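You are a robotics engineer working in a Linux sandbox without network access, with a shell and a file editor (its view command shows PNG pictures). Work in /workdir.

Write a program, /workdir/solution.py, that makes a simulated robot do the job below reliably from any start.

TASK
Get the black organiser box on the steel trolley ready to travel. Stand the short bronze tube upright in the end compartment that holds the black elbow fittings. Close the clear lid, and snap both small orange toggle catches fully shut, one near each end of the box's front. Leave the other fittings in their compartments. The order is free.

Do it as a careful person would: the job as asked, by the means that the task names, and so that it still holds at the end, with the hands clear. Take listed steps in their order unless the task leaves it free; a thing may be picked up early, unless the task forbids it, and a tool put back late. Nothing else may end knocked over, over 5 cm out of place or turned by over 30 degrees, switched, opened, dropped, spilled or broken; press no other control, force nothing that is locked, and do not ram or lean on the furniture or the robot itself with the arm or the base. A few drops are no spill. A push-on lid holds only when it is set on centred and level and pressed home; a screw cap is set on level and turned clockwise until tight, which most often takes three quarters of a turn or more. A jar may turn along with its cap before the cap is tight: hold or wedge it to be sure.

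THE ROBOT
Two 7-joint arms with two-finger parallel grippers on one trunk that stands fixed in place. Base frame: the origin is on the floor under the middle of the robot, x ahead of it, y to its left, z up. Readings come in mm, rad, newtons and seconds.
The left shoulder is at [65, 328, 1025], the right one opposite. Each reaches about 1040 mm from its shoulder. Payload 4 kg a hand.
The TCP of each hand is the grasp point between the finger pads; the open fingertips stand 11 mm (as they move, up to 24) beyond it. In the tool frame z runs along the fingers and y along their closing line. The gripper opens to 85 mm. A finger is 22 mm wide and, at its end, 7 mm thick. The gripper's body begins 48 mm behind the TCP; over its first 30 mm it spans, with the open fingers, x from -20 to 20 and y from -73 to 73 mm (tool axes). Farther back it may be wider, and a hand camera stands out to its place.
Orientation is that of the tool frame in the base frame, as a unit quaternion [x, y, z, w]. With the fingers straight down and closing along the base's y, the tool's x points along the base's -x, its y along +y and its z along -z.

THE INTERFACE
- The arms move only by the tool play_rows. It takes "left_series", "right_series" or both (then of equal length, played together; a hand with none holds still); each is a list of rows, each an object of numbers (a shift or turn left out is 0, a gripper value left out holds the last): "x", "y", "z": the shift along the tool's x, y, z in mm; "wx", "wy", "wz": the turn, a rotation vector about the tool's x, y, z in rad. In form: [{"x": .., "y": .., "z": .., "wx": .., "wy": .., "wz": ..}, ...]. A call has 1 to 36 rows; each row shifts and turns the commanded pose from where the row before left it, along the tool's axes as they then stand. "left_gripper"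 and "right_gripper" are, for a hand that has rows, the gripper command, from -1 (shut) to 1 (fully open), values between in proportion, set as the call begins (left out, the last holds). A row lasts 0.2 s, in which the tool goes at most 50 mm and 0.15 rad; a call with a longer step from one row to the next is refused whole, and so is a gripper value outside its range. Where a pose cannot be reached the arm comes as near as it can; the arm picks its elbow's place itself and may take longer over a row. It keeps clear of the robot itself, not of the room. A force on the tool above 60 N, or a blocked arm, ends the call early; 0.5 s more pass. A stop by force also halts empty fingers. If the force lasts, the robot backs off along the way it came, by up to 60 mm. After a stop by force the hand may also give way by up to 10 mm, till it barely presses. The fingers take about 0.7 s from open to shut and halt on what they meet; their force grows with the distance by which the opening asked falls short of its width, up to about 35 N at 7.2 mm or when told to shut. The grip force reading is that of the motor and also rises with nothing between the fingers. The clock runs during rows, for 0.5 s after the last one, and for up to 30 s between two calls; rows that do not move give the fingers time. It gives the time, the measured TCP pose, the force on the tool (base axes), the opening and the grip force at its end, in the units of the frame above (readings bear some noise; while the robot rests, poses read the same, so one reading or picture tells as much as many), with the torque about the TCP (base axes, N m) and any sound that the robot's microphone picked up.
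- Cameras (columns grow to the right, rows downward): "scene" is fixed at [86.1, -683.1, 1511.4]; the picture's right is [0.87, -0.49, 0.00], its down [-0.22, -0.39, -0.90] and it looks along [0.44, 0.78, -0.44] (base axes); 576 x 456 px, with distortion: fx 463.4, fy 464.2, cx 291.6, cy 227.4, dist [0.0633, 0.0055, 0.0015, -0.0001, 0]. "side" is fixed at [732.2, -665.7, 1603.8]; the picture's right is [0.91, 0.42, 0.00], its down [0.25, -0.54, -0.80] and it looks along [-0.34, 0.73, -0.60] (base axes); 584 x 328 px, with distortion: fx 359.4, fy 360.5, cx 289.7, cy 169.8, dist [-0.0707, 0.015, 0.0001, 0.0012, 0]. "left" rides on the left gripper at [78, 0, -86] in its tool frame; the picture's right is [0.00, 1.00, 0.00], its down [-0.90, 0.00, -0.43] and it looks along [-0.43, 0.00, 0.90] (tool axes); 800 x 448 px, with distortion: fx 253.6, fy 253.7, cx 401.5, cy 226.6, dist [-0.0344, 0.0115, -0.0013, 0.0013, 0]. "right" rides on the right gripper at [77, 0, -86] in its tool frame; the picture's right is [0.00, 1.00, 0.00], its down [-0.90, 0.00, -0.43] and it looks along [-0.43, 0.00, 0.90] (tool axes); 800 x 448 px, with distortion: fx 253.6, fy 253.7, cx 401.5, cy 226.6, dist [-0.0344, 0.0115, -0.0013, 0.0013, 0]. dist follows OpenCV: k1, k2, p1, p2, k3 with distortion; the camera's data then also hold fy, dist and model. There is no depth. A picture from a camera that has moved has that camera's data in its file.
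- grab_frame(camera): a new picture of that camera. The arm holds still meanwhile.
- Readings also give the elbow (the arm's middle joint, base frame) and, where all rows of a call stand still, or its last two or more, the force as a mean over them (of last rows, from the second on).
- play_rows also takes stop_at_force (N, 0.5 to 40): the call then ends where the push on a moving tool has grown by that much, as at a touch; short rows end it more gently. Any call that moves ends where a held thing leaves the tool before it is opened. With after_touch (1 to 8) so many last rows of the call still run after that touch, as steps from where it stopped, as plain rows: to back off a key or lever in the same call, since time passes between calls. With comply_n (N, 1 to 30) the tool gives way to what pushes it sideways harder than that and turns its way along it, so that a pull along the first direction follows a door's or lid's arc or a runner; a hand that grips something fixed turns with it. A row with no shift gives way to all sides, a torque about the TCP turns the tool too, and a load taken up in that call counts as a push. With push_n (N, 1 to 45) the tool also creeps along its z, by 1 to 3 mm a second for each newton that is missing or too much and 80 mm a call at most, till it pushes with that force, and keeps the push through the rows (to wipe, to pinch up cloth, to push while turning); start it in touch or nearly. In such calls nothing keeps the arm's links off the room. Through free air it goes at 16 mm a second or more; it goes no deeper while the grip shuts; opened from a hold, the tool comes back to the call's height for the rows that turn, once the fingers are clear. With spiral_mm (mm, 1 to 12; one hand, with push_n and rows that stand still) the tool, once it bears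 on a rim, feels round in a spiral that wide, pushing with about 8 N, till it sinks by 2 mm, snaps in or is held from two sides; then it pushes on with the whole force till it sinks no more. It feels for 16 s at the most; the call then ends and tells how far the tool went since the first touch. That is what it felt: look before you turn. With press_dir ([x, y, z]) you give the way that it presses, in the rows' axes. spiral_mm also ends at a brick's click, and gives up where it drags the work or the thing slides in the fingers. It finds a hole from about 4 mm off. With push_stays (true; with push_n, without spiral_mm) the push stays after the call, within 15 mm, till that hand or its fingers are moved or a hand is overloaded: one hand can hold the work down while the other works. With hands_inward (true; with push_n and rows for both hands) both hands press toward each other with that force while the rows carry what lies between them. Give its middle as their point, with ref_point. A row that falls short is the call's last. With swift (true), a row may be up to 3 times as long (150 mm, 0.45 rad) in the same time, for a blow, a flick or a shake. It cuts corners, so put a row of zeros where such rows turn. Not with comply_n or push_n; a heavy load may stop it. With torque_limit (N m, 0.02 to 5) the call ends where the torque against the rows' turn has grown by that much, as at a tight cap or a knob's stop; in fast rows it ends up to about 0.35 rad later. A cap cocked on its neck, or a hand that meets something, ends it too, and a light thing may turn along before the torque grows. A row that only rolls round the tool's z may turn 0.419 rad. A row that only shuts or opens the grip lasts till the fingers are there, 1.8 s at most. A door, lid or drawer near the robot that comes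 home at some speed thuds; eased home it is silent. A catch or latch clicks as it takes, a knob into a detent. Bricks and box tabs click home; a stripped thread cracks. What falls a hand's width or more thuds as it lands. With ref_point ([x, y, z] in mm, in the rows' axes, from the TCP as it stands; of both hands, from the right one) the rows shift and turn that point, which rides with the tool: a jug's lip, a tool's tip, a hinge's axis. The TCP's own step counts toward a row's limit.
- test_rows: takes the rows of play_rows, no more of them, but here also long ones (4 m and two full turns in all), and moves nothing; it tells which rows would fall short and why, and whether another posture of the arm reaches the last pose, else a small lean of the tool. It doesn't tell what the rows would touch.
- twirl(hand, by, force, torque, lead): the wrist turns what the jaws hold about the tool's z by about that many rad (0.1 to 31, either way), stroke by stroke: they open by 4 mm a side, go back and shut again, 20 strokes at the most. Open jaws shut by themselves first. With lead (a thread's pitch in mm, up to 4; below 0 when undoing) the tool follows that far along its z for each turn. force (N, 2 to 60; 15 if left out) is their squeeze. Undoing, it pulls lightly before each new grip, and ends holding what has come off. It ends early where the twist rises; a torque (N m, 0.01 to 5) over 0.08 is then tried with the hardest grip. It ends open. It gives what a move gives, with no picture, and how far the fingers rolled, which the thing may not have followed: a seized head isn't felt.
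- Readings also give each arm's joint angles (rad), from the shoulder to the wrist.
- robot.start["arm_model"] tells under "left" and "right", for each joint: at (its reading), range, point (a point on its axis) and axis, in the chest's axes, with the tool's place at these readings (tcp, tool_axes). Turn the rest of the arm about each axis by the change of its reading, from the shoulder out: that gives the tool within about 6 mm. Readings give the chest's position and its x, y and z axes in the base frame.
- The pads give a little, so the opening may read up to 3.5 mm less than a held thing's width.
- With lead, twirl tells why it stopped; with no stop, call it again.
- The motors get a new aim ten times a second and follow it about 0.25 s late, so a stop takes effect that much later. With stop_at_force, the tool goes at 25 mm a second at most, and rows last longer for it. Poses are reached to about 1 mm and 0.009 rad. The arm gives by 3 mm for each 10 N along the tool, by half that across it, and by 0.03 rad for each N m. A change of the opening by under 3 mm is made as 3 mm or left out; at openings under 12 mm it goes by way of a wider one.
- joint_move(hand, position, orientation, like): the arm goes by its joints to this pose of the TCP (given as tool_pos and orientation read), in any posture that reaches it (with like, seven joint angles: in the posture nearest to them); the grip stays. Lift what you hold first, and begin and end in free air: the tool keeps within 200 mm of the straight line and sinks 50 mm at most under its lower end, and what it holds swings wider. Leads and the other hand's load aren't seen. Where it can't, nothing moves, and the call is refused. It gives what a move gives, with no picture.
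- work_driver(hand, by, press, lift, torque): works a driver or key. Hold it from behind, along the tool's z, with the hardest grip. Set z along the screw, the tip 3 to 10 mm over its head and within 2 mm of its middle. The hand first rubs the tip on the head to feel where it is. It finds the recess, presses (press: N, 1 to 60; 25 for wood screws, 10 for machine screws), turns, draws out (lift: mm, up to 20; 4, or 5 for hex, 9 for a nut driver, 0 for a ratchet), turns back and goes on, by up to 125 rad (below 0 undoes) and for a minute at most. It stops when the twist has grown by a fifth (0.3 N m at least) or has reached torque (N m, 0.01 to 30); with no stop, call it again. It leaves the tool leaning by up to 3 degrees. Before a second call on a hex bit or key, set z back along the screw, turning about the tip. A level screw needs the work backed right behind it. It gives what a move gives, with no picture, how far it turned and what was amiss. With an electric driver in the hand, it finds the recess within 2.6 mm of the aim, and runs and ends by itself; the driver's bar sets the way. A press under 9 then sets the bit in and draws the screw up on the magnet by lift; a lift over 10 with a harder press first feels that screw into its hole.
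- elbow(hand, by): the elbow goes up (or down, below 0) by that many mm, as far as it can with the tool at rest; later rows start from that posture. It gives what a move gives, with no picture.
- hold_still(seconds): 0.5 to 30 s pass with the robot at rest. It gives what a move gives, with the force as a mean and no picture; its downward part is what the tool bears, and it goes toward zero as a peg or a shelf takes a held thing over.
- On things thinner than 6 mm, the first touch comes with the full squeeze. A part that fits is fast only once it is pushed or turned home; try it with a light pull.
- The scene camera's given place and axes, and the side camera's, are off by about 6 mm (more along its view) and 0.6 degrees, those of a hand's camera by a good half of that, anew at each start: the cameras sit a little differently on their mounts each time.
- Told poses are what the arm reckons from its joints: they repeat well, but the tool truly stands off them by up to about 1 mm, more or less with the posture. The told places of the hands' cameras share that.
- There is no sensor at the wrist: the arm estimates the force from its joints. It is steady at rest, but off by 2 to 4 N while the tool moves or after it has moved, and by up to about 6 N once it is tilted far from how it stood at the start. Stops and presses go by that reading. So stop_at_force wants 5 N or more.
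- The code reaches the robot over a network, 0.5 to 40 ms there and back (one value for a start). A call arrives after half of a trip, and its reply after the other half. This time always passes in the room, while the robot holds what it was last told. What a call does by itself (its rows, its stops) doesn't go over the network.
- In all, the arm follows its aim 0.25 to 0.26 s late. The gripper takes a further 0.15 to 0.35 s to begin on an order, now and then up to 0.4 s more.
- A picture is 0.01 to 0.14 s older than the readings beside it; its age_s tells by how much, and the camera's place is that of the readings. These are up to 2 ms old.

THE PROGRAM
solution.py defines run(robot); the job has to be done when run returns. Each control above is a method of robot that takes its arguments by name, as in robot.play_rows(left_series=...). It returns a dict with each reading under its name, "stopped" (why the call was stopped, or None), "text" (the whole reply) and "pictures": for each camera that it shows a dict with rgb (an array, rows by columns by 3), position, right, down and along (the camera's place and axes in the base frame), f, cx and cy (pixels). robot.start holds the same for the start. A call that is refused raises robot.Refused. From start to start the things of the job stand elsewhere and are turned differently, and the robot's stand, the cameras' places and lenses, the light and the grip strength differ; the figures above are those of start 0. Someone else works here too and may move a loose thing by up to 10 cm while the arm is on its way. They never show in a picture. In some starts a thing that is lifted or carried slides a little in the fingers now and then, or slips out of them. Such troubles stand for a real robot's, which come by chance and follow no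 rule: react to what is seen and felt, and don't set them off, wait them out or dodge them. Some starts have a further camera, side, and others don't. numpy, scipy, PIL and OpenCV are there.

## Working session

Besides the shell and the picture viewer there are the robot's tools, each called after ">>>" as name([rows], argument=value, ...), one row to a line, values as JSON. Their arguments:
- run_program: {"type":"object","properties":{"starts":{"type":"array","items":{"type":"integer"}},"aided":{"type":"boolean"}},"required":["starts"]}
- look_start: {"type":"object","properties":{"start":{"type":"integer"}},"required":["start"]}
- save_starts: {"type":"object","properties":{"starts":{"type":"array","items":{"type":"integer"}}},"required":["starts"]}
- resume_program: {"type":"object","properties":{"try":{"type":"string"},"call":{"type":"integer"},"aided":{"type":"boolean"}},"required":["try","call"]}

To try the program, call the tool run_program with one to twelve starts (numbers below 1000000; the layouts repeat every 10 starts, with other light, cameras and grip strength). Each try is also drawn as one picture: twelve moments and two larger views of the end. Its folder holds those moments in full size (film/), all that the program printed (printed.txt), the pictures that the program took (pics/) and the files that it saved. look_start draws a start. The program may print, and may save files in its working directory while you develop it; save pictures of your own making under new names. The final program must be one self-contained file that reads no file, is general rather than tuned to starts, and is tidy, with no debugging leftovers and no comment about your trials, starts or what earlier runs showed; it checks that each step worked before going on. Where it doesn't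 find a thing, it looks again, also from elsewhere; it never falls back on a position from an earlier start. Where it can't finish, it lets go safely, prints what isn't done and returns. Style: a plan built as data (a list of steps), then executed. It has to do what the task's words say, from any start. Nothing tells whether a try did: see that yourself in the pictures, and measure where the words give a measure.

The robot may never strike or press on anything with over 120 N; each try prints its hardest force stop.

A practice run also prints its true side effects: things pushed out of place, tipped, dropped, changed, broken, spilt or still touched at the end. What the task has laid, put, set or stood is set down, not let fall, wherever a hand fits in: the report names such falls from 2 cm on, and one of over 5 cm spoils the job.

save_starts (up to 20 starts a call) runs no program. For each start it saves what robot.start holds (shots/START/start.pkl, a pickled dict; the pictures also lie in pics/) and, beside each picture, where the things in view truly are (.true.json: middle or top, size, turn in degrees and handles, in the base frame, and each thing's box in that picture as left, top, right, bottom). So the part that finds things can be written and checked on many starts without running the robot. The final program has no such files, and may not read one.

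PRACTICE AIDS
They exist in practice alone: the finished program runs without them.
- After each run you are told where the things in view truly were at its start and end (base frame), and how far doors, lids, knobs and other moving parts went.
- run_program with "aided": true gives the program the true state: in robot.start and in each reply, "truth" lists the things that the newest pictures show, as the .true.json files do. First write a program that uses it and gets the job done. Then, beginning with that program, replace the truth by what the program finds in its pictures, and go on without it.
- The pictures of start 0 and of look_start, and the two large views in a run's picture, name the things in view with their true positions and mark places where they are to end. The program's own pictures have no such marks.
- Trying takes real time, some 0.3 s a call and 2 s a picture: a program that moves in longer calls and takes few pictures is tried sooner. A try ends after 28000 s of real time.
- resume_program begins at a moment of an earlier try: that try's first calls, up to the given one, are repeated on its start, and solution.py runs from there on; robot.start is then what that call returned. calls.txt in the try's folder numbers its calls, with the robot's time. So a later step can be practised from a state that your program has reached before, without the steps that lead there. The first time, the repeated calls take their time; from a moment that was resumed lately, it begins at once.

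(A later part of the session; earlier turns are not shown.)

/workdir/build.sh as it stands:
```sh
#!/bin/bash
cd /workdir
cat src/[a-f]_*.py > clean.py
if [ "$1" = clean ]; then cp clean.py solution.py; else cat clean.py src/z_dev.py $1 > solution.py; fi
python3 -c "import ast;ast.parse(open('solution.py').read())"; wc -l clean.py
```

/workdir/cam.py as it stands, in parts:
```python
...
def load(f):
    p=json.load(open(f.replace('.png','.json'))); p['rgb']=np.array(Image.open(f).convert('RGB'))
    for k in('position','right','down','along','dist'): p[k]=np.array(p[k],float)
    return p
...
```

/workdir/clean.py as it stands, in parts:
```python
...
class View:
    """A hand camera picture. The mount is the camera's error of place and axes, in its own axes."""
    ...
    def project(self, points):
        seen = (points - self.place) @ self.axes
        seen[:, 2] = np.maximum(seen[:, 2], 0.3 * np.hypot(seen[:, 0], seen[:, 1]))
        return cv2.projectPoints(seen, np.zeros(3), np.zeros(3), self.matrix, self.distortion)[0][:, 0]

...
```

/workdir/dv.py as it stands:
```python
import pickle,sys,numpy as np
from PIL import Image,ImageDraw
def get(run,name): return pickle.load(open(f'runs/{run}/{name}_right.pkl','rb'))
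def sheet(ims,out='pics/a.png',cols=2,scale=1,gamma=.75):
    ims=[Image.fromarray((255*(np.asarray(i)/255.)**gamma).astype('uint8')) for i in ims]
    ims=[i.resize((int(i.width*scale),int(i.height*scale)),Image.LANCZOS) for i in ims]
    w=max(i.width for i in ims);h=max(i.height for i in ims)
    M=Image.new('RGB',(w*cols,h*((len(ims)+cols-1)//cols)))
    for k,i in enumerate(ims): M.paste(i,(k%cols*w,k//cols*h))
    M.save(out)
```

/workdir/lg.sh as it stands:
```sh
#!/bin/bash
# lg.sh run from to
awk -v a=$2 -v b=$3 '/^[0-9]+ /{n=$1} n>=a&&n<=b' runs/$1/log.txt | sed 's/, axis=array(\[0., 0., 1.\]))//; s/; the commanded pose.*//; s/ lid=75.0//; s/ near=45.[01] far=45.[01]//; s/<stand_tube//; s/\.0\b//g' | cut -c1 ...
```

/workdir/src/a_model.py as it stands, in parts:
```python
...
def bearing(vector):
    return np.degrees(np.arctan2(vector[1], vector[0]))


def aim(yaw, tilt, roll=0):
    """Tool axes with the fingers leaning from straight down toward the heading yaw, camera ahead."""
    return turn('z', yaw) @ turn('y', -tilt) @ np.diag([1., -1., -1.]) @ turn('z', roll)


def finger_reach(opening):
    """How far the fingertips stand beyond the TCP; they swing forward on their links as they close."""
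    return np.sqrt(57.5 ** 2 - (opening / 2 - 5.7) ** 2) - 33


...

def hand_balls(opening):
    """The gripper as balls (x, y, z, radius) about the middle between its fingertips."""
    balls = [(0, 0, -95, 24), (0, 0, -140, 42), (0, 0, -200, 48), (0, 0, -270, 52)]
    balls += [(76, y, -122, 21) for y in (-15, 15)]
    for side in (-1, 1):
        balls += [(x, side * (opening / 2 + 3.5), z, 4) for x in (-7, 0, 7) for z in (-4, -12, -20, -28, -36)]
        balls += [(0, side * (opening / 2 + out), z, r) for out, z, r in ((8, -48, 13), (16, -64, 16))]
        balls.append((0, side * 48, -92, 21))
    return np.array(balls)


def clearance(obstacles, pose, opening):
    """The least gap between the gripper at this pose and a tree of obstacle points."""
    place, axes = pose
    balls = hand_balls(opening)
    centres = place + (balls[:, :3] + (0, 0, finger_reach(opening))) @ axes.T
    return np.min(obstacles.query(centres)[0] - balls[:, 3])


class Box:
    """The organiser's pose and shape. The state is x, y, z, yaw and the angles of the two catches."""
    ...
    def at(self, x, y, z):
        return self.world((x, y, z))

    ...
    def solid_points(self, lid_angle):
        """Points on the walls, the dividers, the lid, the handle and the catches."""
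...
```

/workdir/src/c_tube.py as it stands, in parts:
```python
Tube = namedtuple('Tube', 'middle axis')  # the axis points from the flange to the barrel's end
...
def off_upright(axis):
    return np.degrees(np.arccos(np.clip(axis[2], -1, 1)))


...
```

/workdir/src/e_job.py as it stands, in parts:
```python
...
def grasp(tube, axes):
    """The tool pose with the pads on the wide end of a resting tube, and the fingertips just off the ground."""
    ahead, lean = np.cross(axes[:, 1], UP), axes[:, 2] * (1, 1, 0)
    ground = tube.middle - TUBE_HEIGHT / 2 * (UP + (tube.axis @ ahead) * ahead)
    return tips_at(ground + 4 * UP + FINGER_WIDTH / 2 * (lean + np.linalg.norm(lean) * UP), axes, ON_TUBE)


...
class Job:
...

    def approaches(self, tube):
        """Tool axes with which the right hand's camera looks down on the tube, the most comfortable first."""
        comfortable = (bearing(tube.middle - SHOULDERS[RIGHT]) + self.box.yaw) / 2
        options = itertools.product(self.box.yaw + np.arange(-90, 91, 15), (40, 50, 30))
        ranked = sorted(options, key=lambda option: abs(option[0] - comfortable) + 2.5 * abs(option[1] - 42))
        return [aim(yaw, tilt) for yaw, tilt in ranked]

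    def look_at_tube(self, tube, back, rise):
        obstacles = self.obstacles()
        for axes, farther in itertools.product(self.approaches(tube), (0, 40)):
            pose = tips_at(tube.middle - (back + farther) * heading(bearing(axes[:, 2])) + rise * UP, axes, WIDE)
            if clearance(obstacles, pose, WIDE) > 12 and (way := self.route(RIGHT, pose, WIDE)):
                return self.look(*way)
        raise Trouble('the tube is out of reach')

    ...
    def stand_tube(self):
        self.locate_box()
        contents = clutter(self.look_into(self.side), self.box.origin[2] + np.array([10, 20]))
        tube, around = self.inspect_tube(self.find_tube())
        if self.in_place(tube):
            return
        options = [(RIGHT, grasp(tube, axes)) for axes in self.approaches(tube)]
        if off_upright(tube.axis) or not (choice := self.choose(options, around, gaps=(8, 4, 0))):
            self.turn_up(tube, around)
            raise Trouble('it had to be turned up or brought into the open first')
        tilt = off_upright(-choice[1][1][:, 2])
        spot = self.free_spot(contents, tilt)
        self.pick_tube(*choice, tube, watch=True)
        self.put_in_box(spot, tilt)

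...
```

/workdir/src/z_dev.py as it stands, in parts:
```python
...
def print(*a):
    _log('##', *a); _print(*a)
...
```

```bash
cd /workdir && ./lg.sh 012_start1 12 85 200 | grep -v "TEST\|guess_box"
```

```text
12 PIC locate_box<find_compartment bush=([541, 224, 931], 135, 0) box=([566, 10, 942], -6, 0)
   > fit_box [573.3   9.7 917.3  -6.5  42.7  42. ] [-1.5 -0.5  8.5 -0.1 -0.  -0.1] 0.77
   > lid_angle 76
13 t=32.1 find_compartment r [374.6, 32.7, 1107.3] F=[-0.8, -0.6, 0.4] o=85.3 j=[1, 0.3, -0.3, 1.6, 0.7, 1.3, -1.6] 
14 PIC find_compartment bush=([541, 224, 931], 135, 0) box=([566, 10, 942], -6, 0)
## find the compartment with the elbows: done
15 t=33.3 locate_box r [374.5, 31.7, 1107.4] F=[0, 2.3, -0.4] o=85.3 j=[1, 0.3, -0.3, 1.6, 0.7, 1.3, -1.6] 
16 PIC locate_box bush=([541, 224, 931], 135, 0) box=([566, 10, 942], -6, 0)
17 t=34.9 locate_box r [399.1, 29.2, 1037.1] F=[2, 0.9, -0.2] o=85.3 j=[0.8, 0.3, -0.3, 1.6, 0.6, 1.1, -1.5] 
18 PIC locate_box bush=([541, 224, 931], 135, 0) box=([566, 10, 942], -6, 0)
   > fit_box [573.    9.6 917.3  -6.5  43.1  43.5] [-1.5 -0.5  8.5 -0.1 -0.  -0.1] 0.73
19 t=37 look_into r [426.3, -79, 1077.4] F=[1, 0.7, -0.7] o=85.3 j=[0.6, 0.1, -0.3, 1.7, 0.5, 1.1, -1.2] 
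20 PIC look_into bush=([541, 224, 931], 135, 0) box=([566, 10, 942], -6, 0)
21 t=40 find_tube r [443.8, 195.5, 1117.8] F=[-1.7, 2.1, -0.3] o=85.3 j=[1, 0.6, -0.4, 1.1, 0.7, 1.3, -1.2] 
22 PIC find_tube bush=([541, 224, 931], 135, 0) box=([566, 10, 942], -6, 0)
   > see_tube [541.7 225.1 928.3] polar 0 dir 0
24 t=41.8 look_at_tube<inspect_tube r [461.4, 189.7, 1042] F=[0.9, 0, -1.5] o=85.3 j=[0.9, 0.5, -0.3, 1.4, 0.9, 0.8, -1.2] 
25 PIC look_at_tube<inspect_tube bush=([541, 224, 931], 135, 0) box=([566, 10, 942], -6, 0)
   > see_tube [541.9 225.5 928.3] polar 0 dir 0
27 t=43.5 look_at_tube<inspect_tube r [512.9, 213.1, 1006.7] F=[1.1, -0.8, 0.7] o=85.3 j=[0.9, 0.7, -0.3, 1.3, 0.9, 0.8, -1.2] 
28 PIC look_at_tube<inspect_tube bush=([608, 222, 931], 132, 0) box=([566, 10, 942], -6, 0)
   > see_tube [609.5 222.8 928.3] polar 0 dir 0
## stand the tube in it: the tube is no longer where it was seen
30 t=49.7 withdraw<get_ready r [382, -335.2, 1130.3] F=[1.1, -0.1, -0.3] o=85.3 j=[0.3, -0.3, 0.3, 1.9, 0.1, 1.2, -0.1] 
31 t=51.4 make_ready<withdraw<get_ready r [380.1, -335.3, 1130.4] F=[0.4, -0.3, -0.6] o=85.3 j=[-0, -0.2, -0, 1.8, -0, 1.2, 0] 
33 t=53.9 withdraw<get_ready l [379.4, 334.6, 1129.8] F=[-1.8, 2.3, 0.9] o=85.3 j=[-0, -0.2, 0, 1.8, -0, 1.2, 0] 
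34 t=54.7 make_ready<withdraw<get_ready l [379.3, 334.7, 1130] F=[-1.7, 2.3, 0.9] o=85.3 j=[-0, -0.2, 0, 1.8, -0, 1.2, 0] 
35 t=56.8 get_ready l [300.8, 480.8, 1130.4] F=[1.3, -2.4, 0.4] o=85.3 j=[-0.2, -0.1, 0.3, 1.7, 0, 1.6, 0.2] 
36 t=57.6 grip<get_ready r [380, -334.9, 1129.7] F=[0.2, 0.6, -1.1] o=85.3 j=[-0, -0.2, -0, 1.8, -0, 1.2, 0] 
37 t=61.1 locate_box r [375.6, 32.9, 1106.7] F=[1.5, -0.1, -0.7] o=85.3 j=[0.6, 0.4, -0.9, 1.5, 0.9, 1.4, -1.7] 
38 PIC locate_box bush=([608, 222, 931], 132, 0) box=([566, 10, 942], -6, 0)
39 t=62.8 locate_box r [398.6, 28.9, 1037.2] F=[-0.1, -0.4, 0.2] o=85.3 j=[0.4, 0.5, -0.9, 1.6, 0.8, 1.3, -1.7] 
40 PIC locate_box bush=([608, 222, 931], 132, 0) box=([566, 10, 942], -6, 0)
   > fit_box [572.8   9.5 917.3  -6.5  43.1  43.7] [-1.5 -0.5  8.5 -0.1 -0.  -0.1] 0.76
41 t=64.9 look_into r [427.3, -78.9, 1077.2] F=[0.1, 1.7, -2.4] o=85.3 j=[0, 0.2, -1, 1.7, 0.7, 1.2, -1.4] 
42 PIC look_into bush=([608, 222, 931], 132, 0) box=([566, 10, 942], -6, 0)
43 t=67.9 find_tube r [443.2, 194.9, 1116.7] F=[-0.5, 1, 0.9] o=85.3 j=[0.7, 0.7, -0.9, 1.1, 1.1, 1.4, -1.3] 
44 PIC find_tube bush=([608, 222, 931], 132, 0) box=([566, 10, 942], -6, 0)
   > see_tube [609.1 223.7 928.3] polar 0 dir 0
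46 t=69.8 look_at_tube<inspect_tube r [529.2, 189.5, 1041.9] F=[-0.3, 0, 0.9] o=85.3 j=[0.5, 0.7, -0.9, 1.3, 1.2, 1, -1.3] 
47 PIC look_at_tube<inspect_tube bush=([608, 222, 931], 132, 0) box=([566, 10, 942], -6, 0)
   > see_tube [609.2 223.6 928.3] polar 0 dir 0
49 t=71.5 look_at_tube<inspect_tube r [579.6, 210.2, 1007] F=[0.8, 1.3, 0.2] o=85.3 j=[0.6, 0.9, -0.8, 1.2, 1.3, 1, -1.2] 
50 PIC look_at_tube<inspect_tube bush=([608, 222, 931], 132, 0) box=([566, 10, 942], -6, 0)
   > see_tube [608.4 223.1 928.3] polar 0 dir 0
   > choose (-1, 'yaw', 8, 'tilt', 30, 'room', np.float64(8.2), 'strain', np.float64(0.92))
   > free_spot [ 39. -95.   4.]
52 t=75.7 grip<pick_tube r [579.5, 210.2, 1007.1] F=[1, 1.2, 0.1] o=40.3 j=[0.6, 0.9, -0.8, 1.2, 1.3, 1, -1.2] 
54 t=77.3 travel<pick_tube r [601.8, 222.5, 1012.7] F=[0.7, 0.5, -0.8] o=40.3 j=[0.8, 1, -0.8, 0.6, 1.1, 1.4, -1] 
55 t=80 pick_tube r [602.4, 222.7, 978] F=[2.5, 1, -2.2] o=40.3 j=[0.7, 1.1, -0.8, 0.7, 1.2, 1.3, -1.1] 
56 PIC pick_tube bush=([608, 222, 931], 132, 0) box=([566, 10, 942], -6, 0)
   > see_tube [608.3 223.  928.3] polar 0 dir 0
57 t=81.2 pick_tube r [602.1, 222, 977.5] F=[-0.2, 0.3, -0.1] o=40.3 j=[0.7, 1.1, -0.8, 0.7, 1.2, 1.3, -1.1] 
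58 t=83.8 pick_tube r [601.7, 221.9, 951.1] F=[0.6, -0.7, 4.3] o=40.3 j=[0.7, 1.1, -0.8, 0.7, 1.2, 1.3, -1.1] 
59 PIC pick_tube bush=([608, 222, 931], 132, 0) box=([566, 10, 942], -6, 0)
   > see_tube [607.8 222.3 928.3] polar 0 dir 0
60 t=85 pick_tube r [601.3, 222.1, 951.3] F=[2.8, -0.3, 9] o=40.3 j=[0.7, 1.1, -0.8, 0.7, 1.2, 1.3, -1.1] 
61 t=86.3 grip<pick_tube r [602.4, 220.2, 951.5] F=[-0.2, -1.4, 7.9] o=24.5 j=[0.7, 1.1, -0.8, 0.8, 1.2, 1.3, -1.2] 
62 t=88.3 pick_tube r [601.2, 219.7, 1006.3] F=[-1.3, 1, -0.5] o=24.5 j=[0.7, 1, -0.8, 0.6, 1.1, 1.4, -1] 
64 t=93.5 travel<put_in_box r [526.2, -79.9, 1013] F=[-0.3, 1.3, -1.7] o=24.5 j=[0.1, 0.5, -0.9, 1.7, 1, 1.1, -1.5] 
65 PIC put_in_box bush=([533, -81, 992], 117, 0) box=([566, 10, 942], -6, 0)
   > fit_box [574.3   9.6 917.3  -6.5  43.1  43.7] [-1.5 -0.5  8.5 -0.1 -0.  -0.1] 0.90
67 t=95.2 travel<put_in_box r [563.4, -85.8, 1012.7] F=[-0.9, 0.8, -1.8] o=24.5 j=[0, 0.5, -0.9, 1.6, 1, 1.1, -1.4] 
68 t=97.1 set_down<put_in_box r [594, -88.6, 981.7] F=[-0.9, 1.4, -1.3] o=24.5 j=[0.1, 0.6, -0.9, 1.6, 1.1, 1, -1.4] 
69 t=99.2 set_down<put_in_box r [594.6, -88.3, 962.1] F=[1.3, 1.3, 0.3] o=24.5 j=[0.1, 0.6, -0.9, 1.6, 1.1, 1, -1.5] 
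70 t=101.8 set_down<put_in_box r [594.3, -87.6, 956] F=[-0.6, 3.5, 1.5] o=24.5 j=[0.1, 0.6, -0.8, 1.6, 1.1, 1, -1.5] ["stopped in row 10 (right hand): the force on the tool changed by as much as was a
71 t=102.8 grip<set_down<put_in_box r [594.3, -87.6, 955.9] F=[-0.4, 3.4, 1] o=36 j=[0.1, 0.6, -0.8, 1.6, 1.1, 1, -1.5] 
72 t=105.3 set_down<put_in_box r [564.4, -85.5, 1013.1] F=[1.6, 0.6, -0.8] o=36 j=[0.1, 0.5, -0.9, 1.6, 1, 1.1, -1.4] 
73 t=106.8 grip<tube_stands r [564.4, -85.5, 1013.2] F=[1.6, 0.5, -0.8] o=85 j=[0.1, 0.5, -0.9, 1.6, 1, 1.1, -1.4] 
74 t=109 look_into<tube_stands r [426.8, -79.4, 1077.4] F=[-0.5, 0, -1.5] o=85 j=[-0, 0.3, -1.1, 1.7, 0.7, 1.2, -1.4] 
75 PIC look_into<tube_stands bush=([601, -88, 935], 117, 0) box=([566, 10, 942], -6, 0)
   > see_tube [602.2 -87.8 932.3] polar 0 dir 0
77 t=110.9 look_at_tube<inspect_tube<tube_stands r [516.2, -100.9, 1045.4] F=[0.8, -0.2, -1.2] o=85 j=[-0.2, 0.3, -1, 1.9, 1.1, 0.7, -1.3] 
78 PIC look_at_tube<inspect_tube<tube_stands bush=([601, -88, 935], 117, 0) box=([566, 10, 942], -6, 0)
   > see_tube [602.1 -87.  932.3] polar 0 dir 0
80 t=112.5 look_at_tube<inspect_tube<tube_stands r [570.5, -92.2, 1010.6] F=[0.1, 0.4, 0.9] o=85 j=[-0.1, 0.4, -0.9, 1.9, 1.2, 0.7, -1.4] 
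81 PIC look_at_tube<inspect_tube<tube_stands bush=([601, -88, 935], 117, 0) box=([566, 10, 942], -6, 0)
   > see_tube [601.4 -87.4 932.3] polar 0 dir 0
## stand the tube in it: done
83 t=117.2 withdraw<close_lid r [380.2, -335.4, 1130.2] F=[0.3, 2.4, -1.2] o=85 j=[0, -0.2, 0.1, 1.9, 0, 1.2, 0] 
84 t=118.2 make_ready<withdraw<close_lid r [380.3, -335.2, 1130.2] F=[1.3, 1.2, -0.9] o=85 j=[-0.1, -0.2, -0, 1.8, -0, 1.2, 0] 
85 t=118.9 grip<close_lid r [380.3, -335.2, 1130.2] F=[1.4, 1.4, -0.9] o=85 j=[-0.1, -0.2, -0, 1.8, -0, 1.2, 0] 
```

View /workdir/runs/012_start1/film.png

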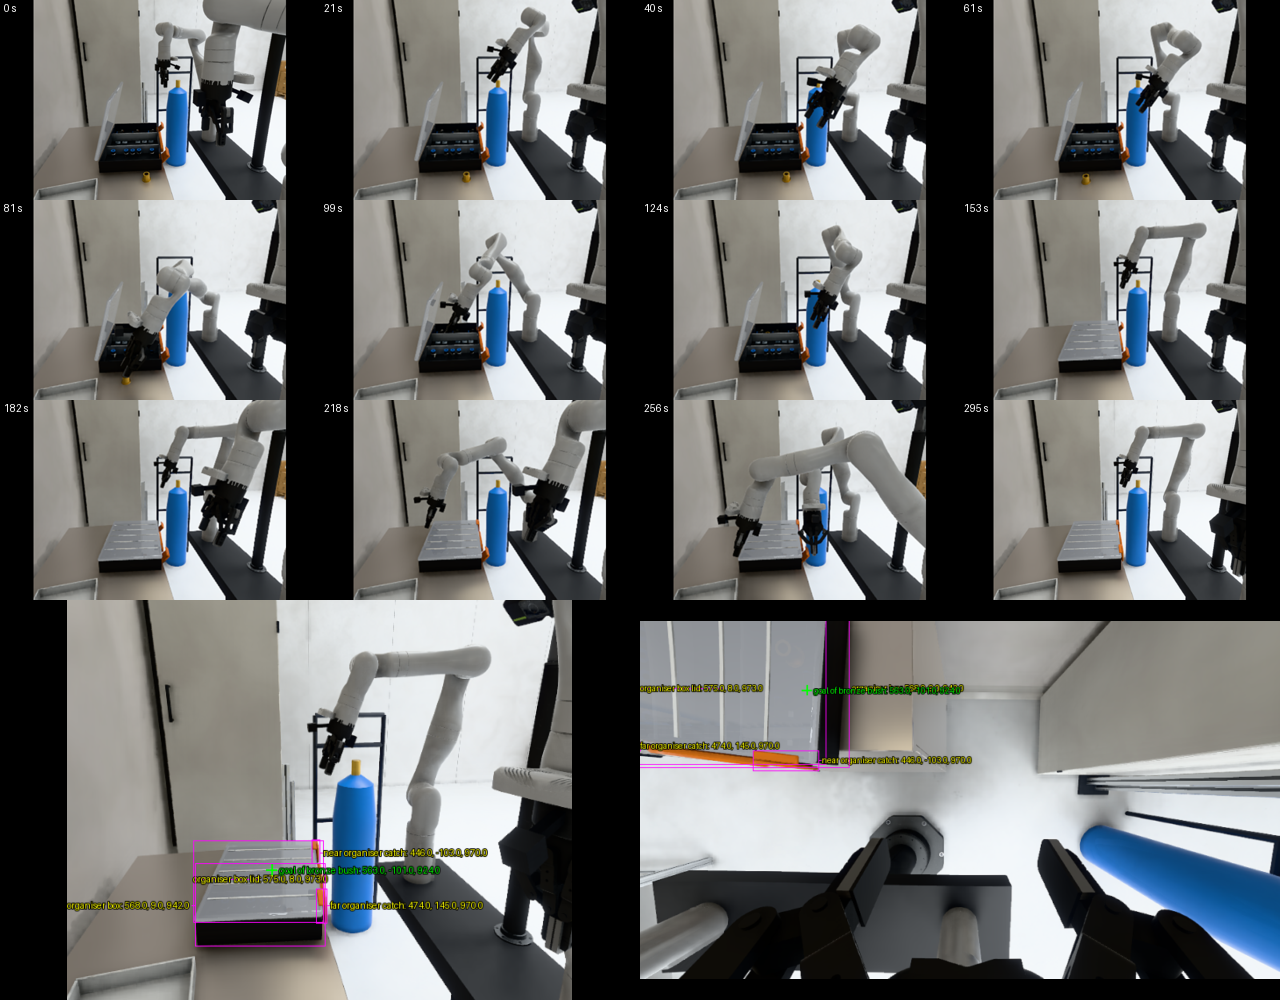

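```bash
cd /workdir && cat > t10.py <<'EOF'
import numpy as np, clean as C
from scipy.spatial import cKDTree
np.set_printoptions(precision=1,suppress=True)
def balls_new(opening):
    balls = [(0, 0, -95, 24), (0, 0, -140, 42), (0, 0, -200, 48), (0, 0, -270, 52)]
    balls += [(76, y, -122, 21) for y in (-15, 15)]
    finger = [(7, 3.5, z, 4) for z in (-4, -12, -20, -28, -36)] + [(13, 7.5, -45, 7), (13, 4, -60, 7), (6, 15, -42, 6), (4, 25.5, -51, 6), (2, 28, -66, 9)]
    for side in (-1, 1):
        balls += [(x, side * (opening / 2 + out), z, r) for wide, out, z, r in finger for x in (-wide, 0, wide)]
        balls.append((0, side * 48, -92, 21))
    return np.array(balls)
box=C.Box([573.0,9.6,920,-6.3,45,45])
ob=cKDTree(box.solid_points(75))
pose=(np.array([601.7,221.9,951.1]),C.aim(8.5,30))
print('old',C.clearance(ob,pose,40.3))
C.hand_balls=balls_new
print('new',C.clearance(ob,pose,40.3))
for tilt in (30,40,50):
    print(tilt,[round(C.clearance(ob,C.grasp(C.Tube(box.at(45,y,15),C.UP),C.aim(box.yaw,tilt)),36),1) for y in range(-92,-125,-3)])
EOF
python3 t10.py; grep -h "free_spot\|choose" runs/012_start*/log.txt | grep -v TEST; grep -h "pick_tube\|set_down" runs/012_start[39]/log.txt | grep -v "TEST\|PIC" | cut -c1-120
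```

```text
old 8.29579991245809
new 3.6183289787453585
30 [np.float64(-0.3), np.float64(2.3), np.float64(5.1), np.float64(5.2), np.float64(5.2), np.float64(5.3), np.float64(5.2), np.float64(5.3), np.float64(5.2), np.float64(5.2), np.float64(4.1)]
40 [np.float64(-1.5), np.float64(1.5), np.float64(2.2), np.float64(2.8), np.float64(4.2), np.float64(6.2), np.float64(7.7), np.float64(5.4), np.float64(3.6), np.float64(2.4), np.float64(2.3)]
50 [np.float64(-1.4), np.float64(-1.7), np.float64(-2.9), np.float64(-1.7), np.float64(0.7), np.float64(3.5), np.float64(5.3), np.float64(2.5), np.float64(-0.2), np.float64(-2.4), np.float64(-2.7)]
   > choose (-1, 'yaw', 8, 'tilt', 30, 'room', np.float64(8.2), 'strain', np.float64(0.92))
   > free_spot [ 39. -95.   4.]
   > choose (-1, 'yaw', 30, 'tilt', 40, 'room', np.float64(30.6), 'strain', np.float64(0.76))
   > free_spot [ 42. -98.   4.]
   > choose (-1, 'yaw', 9, 'tilt', 40, 'room', np.float64(1.9), 'strain', np.float64(0.8))
   > free_spot [ 42. -98.   4.]
30 t=49.6 grip<pick_tube<stand_tube r [541.6, 189.4, 1008.1] F=[-2.9, -1.3, 0.0] o=40.0 j=[0.9, 0.6, -0.0, 1.4, 0.6, 0.6
32 t=50.8 travel<pick_tube<stand_tube r [561.7, 200.7, 1012.5] F=[-1.2, -2.1, 0.0] o=40.0 j=[0.9, 0.6, -0.1, 1.3, 0.5, 0
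33 t=53.5 pick_tube<stand_tube r [561.9, 201.2, 977.1] F=[-0.4, -1.1, 0.9] o=40.0 j=[0.9, 0.7, -0.0, 1.4, 0.6, 0.5, -0.8
35 t=54.7 pick_tube<stand_tube r [561.9, 201.2, 977.5] F=[-0.5, -1.1, 0.5] o=40.0 j=[0.9, 0.7, -0.0, 1.4, 0.6, 0.5, -0.8
36 t=57.2 pick_tube<stand_tube r [562.4, 200.2, 948.3] F=[-2.8, -0.9, 1.6] o=40.0 j=[0.9, 0.7, 0.0, 1.4, 0.6, 0.4, -0.8]
38 t=58.5 pick_tube<stand_tube r [561.5, 200.5, 947.6] F=[-0.9, -0.9, 1.3] o=40.0 j=[0.9, 0.7, 0.0, 1.4, 0.6, 0.4, -0.8]
39 t=59.6 grip<pick_tube<stand_tube r [561.5, 200.5, 947.7] F=[-1.8, -1.2, 1.0] o=28.4 j=[0.9, 0.7, 0.0, 1.4, 0.6, 0.4, 
40 t=61.5 pick_tube<stand_tube r [561.4, 199.8, 1012.2] F=[-1.0, -0.5, -0.9] o=28.4 j=[0.9, 0.6, -0.1, 1.3, 0.5, 0.6, -0
46 t=71.2 set_down<put_in_box<stand_tube r [617.7, -167.9, 981.5] F=[-2.4, -1.9, -0.2] o=28.4 j=[0.6, 0.4, 0.3, 1.9, 0.6
47 t=73.1 set_down<put_in_box<stand_tube r [619.0, -168.3, 962.7] F=[-1.9, -0.6, 1.2] o=28.4 j=[0.7, 0.4, 0.3, 1.9, 0.6,
48 t=75.8 set_down<put_in_box<stand_tube r [617.8, -167.7, 953.4] F=[-0.5, -2.6, 6.7] o=28.4 j=[0.7, 0.4, 0.4, 1.9, 0.6,
49 t=77.4 grip<set_down<put_in_box<stand_tube r [617.6, -167.8, 953.3] F=[-1.0, 0.1, 1.6] o=36.4 j=[0.7, 0.4, 0.4, 1.9, 
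50 t=79.9 set_down<put_in_box<stand_tube r [586.7, -167.3, 1007.8] F=[-2.9, -2.2, -0.6] o=36.4 j=[0.7, 0.3, 0.3, 1.9, 0.
30 t=49.9 grip<pick_tube<stand_tube r [622.9, 112.0, 1005.5] F=[1.9, -1.8, -0.5] o=40.0 j=[0.9, 0.7, 0.1, 1.3, 0.6, 0.7,
32 t=51.1 travel<pick_tube<stand_tube r [645.4, 116.2, 1009.7] F=[0.1, -0.9, -0.5] o=40.0 j=[0.8, 0.7, 0.0, 1.2, 0.6, 0.
33 t=53.9 pick_tube<stand_tube r [646.2, 116.1, 976.2] F=[2.3, -2.6, 1.8] o=40.0 j=[0.9, 0.7, 0.1, 1.3, 0.6, 0.7, -1.0] 
35 t=55.0 pick_tube<stand_tube r [645.6, 116.8, 975.1] F=[1.0, -2.0, -0.3] o=40.0 j=[0.9, 0.7, 0.1, 1.3, 0.6, 0.7, -1.0]
36 t=57.6 pick_tube<stand_tube r [645.1, 115.0, 946.6] F=[0.5, -0.9, 0.4] o=40.0 j=[0.9, 0.8, 0.1, 1.3, 0.6, 0.6, -1.1] 
38 t=58.8 pick_tube<stand_tube r [645.3, 117.1, 945.6] F=[1.5, -0.1, -0.1] o=40.0 j=[0.9, 0.8, 0.1, 1.3, 0.6, 0.6, -1.1]
39 t=60.1 grip<pick_tube<stand_tube r [645.9, 117.1, 946.6] F=[2.8, -0.2, 2.9] o=26.0 j=[0.9, 0.8, 0.1, 1.3, 0.6, 0.6, -
40 t=62.0 pick_tube<stand_tube r [646.2, 116.3, 1009.4] F=[2.0, -2.3, -1.4] o=26.0 j=[0.8, 0.7, 0.1, 1.2, 0.6, 0.7, -1.0
46 t=71.7 set_down<put_in_box<stand_tube r [635.1, -256.3, 980.3] F=[1.4, -0.8, -1.3] o=26.0 j=[0.4, 0.4, 0.2, 1.9, 0.5,
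47 t=73.8 set_down<put_in_box<stand_tube r [635.0, -254.9, 959.5] F=[0.7, -1.1, 0.1] o=26.0 j=[0.4, 0.4, 0.3, 1.9, 0.6, 
48 t=76.3 set_down<put_in_box<stand_tube r [634.9, -255.9, 952.5] F=[-0.6, -4.0, 6.3] o=25.6 j=[0.5, 0.4, 0.3, 2.0, 0.6,
49 t=78.3 grip<set_down<put_in_box<stand_tube r [634.6, -255.9, 952.3] F=[1.9, 0.7, 0.1] o=36.4 j=[0.5, 0.4, 0.3, 2.0, 0
50 t=80.8 set_down<put_in_box<stand_tube r [602.4, -252.5, 1005.4] F=[1.9, 0.9, -1.9] o=36.4 j=[0.5, 0.3, 0.3, 2.0, 0.6,
```

```bash
cd /workdir && cat v2.py; python3 v2.py 012_start1:59 012_start1:56
```

```text
import pickle,sys,numpy as np
from dv import sheet
ims=[]
for a in sys.argv[1:]:
    run,n=a.split(':')
    ims.append(pickle.load(open(f'runs/{run}/p{int(n):03d}.pkl','rb'))[0]['rgb'][:300])
sheet(ims,cols=2)
```

View /workdir/pics/a.png

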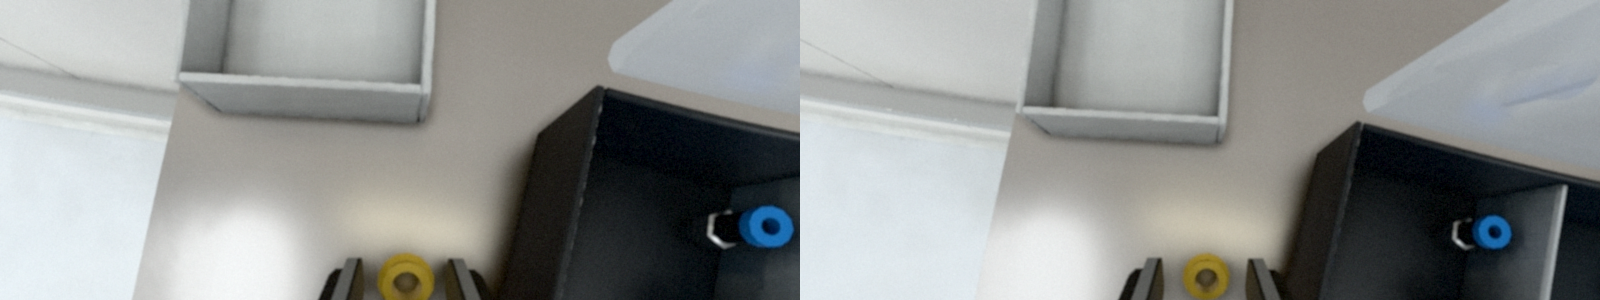

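```bash
cd /workdir && cat > t11.py <<'EOF'
import numpy as np, clean as C, pickle, cv2
np.set_printoptions(precision=1,suppress=True)
pic=pickle.load(open('runs/012_start1/p059.pkl','rb'))[0]
told=np.array([pic[k] for k in('right','down','along')]).T
y=told[:,0]; z=0.9*told[:,2]-0.43*told[:,1]; z/=np.linalg.norm(z); x=np.cross(y,z); axes=np.c_[x,y,z]
print(axes.round(3), C.bearing(z), C.off_upright(-z))
box=C.Box([573.0,9.6,920,-6.3,45,45])
tips=np.array([601.7,221.9,951.1])+C.finger_reach(40.3)*z
for bx in range(-70,30,8):
    print(bx,(box.at(bx,164.4,44.1)-tips)@axes)
full=pickle.load(open('runs/012_start1/p059.pkl','rb'))[0]['rgb']
v=C.View(pic,np.zeros(6))
im=cv2.resize(full,None,fx=2,fy=2,interpolation=cv2.INTER_CUBIC)
im=(255*(im/255.)**0.55).astype('u1')
def dot(p,c):
    u=v.project((tips+np.array(p,float)@axes.T)[None])[0]*2+.5; cv2.circle(im,(int(u[0]),int(u[1])),3,c,-1)
o=20.15
for s in(-1,1):
    dot((11,s*o,0),(255,0,0)); dot((11,s*o,-37.5),(255,0,0)); dot((8,s*(o+31),-51),(0,255,0)); dot((8,s*(o+25.5),-45),(0,255,0));dot((19.5,s*(o+7.5),-44.5),(0,0,255))
for bx in range(-70,30,4): dot((box.at(bx,164.4,44.1)-tips)@axes,(255,255,0))
cv2.imwrite('pics/a.png',im[400:,400:1300,::-1])
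EOF
python3 t11.py
```

```text
[[ 0.9  0.1  0.5]
 [ 0.1 -1.   0.1]
 [ 0.5  0.  -0.9]] 8.202130520644845 29.788660007022433
-70 [-67.6  29.2 -76.3]
-62 [-60.9  31.2 -72.5]
-54 [-54.2  33.3 -68.6]
-46 [-47.5  35.3 -64.8]
-38 [-40.7  37.3 -60.9]
-30 [-34.   39.3 -57.1]
-22 [-27.3  41.3 -53.2]
-14 [-20.6  43.3 -49.4]
-6 [-13.9  45.3 -45.5]
2 [ -7.2  47.4 -41.7]
10 [ -0.4  49.4 -37.8]
18 [  6.3  51.4 -34. ]
26 [ 13.   53.4 -30.1]
```

View /workdir/pics/a.png

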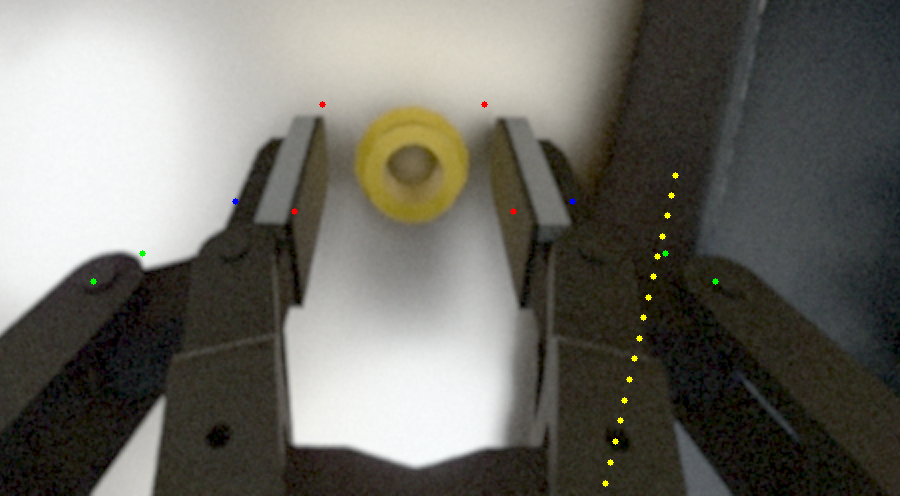

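```bash
cd /workdir && python3 - <<'EOF'
p='src/a_model.py'; s=open(p).read()
old=s[s.index("def hand_balls(opening):"):s.index("def clearance(")]
new='''def hand_balls(opening):
    """The gripper as balls (x, y, z, radius) about the middle between its fingertips."""
    balls = [(0, 0, -95, 24), (0, 0, -140, 42), (0, 0, -200, 48), (0, 0, -270, 52)]
    pad = [(7, 3.5, z, 4) for z in (-4, -12, -20, -28, -36)]
    links = [(13, 7.5, -45, 7), (13, 4, -60, 7), (6, 15, -42, 6), (9, 25.5, -51, 6), (6, 28, -66, 9)]
    for side in (-1, 1):
        balls += [(x, side * (opening / 2 + out), z, r) for wide, out, z, r in pad + links for x in (-wide, 0, wide)]
        balls += [(0, side * 48, -92, 21), (76, side * 15, -122, 21)]
    return np.array(balls)


'''
s=s.replace(old,new)
open(p,'w').write(s)
EOF
./build.sh; sed -i 's/^C.hand_balls=balls_new//' t10.py; sed -i 's/round(C.clearance(ob,C.grasp(C.Tube(box.at(45,y,15),C.UP),C.aim(box.yaw,tilt)),36),1)/round(float(C.clearance(ob,C.grasp(C.Tube(box.at(45,y,15),C.UP),C.aim(box.yaw,tilt)),36)),1)/' t10.py; python3 t10.py; python3 - <<'EOF'
import pickle
L=pickle.load(open('/workdir/layouts.pkl','rb'))
print(type(L)); print(L if len(str(L))<2500 else str(L)[:2500])
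EOF
```

```text
980 clean.py
old 1.1290610489264523
new 1.1290610489264523
30 [-0.3, 2.3, 4.1, 4.5, 5.2, 5.3, 5.2, 5.3, 5.2, 4.3, 4.1]
40 [-1.5, 0.2, -0.6, 0.2, 2.1, 4.5, 6.2, 3.6, 1.3, -0.2, -0.4]
50 [-1.4, -2.4, -4.0, -2.4, 0.3, 3.2, 4.7, 2.1, -0.7, -3.2, -3.7]
<class 'dict'>
{0: (array([ 586., -120.,  920.,    0.,    0.,    0.]), [595.0, 235.0, 931.0]), 1: (array([573.,  10., 920.,  -6.,   0.,   0.]), [604.0, -92.0, 987.0]), 2: (array([597., -70., 920.,   0.,   0.,   0.]), [638.0, -169.0, 990.0]), 3: (array([584., -70., 920.,   0.,   0.,   0.]), [568.0, 205.0, 931.0]), 4: (array([589., -34., 920.,  -2.,   0.,   0.]), [625.0, -134.0, 988.0]), 5: (array([ 653., -129.,  920.,    5.,    0.,    0.]), [705.0, -219.0, 990.0]), 6: (array([570., -70., 920.,   0.,   0.,   0.]), [493.0, 298.0, 931.0]), 7: (array([ 645., -132.,  920.,   -1.,    0.,    0.]), [517.0, 130.0, 931.0]), 8: (array([630., -44., 920.,   0.,   0.,   0.]), [584.0, 203.0, 931.0]), 9: (array([ 611., -155.,  920.,   -6.,    0.,    0.]), [643.0, -258.0, 989.0])}
```

```bash
cd /workdir && python3 - <<'EOF'
p='src/e_job.py'; s=open(p).read()
s=s.replace('''    def approaches(self, tube):
        """Tool axes with which the right hand's camera looks down on the tube, the most comfortable first."""''','''    def approaches(self, tube, best_tilt):
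        """Tool axes with which the right hand can come at the tube, the most comfortable first."""''')
s=s.replace("2.5 * abs(option[1] - 42))","2.5 * abs(option[1] - best_tilt))")
s=s.replace("itertools.product(self.approaches(tube), (0, 40))","itertools.product(self.approaches(tube, 42), (0, 40))")
s=s.replace("for axes in self.approaches(tube)]","for axes in self.approaches(tube, 30)]")
open(p,'w').write(s)
EOF
./build.sh
```

```text
980 clean.py
```

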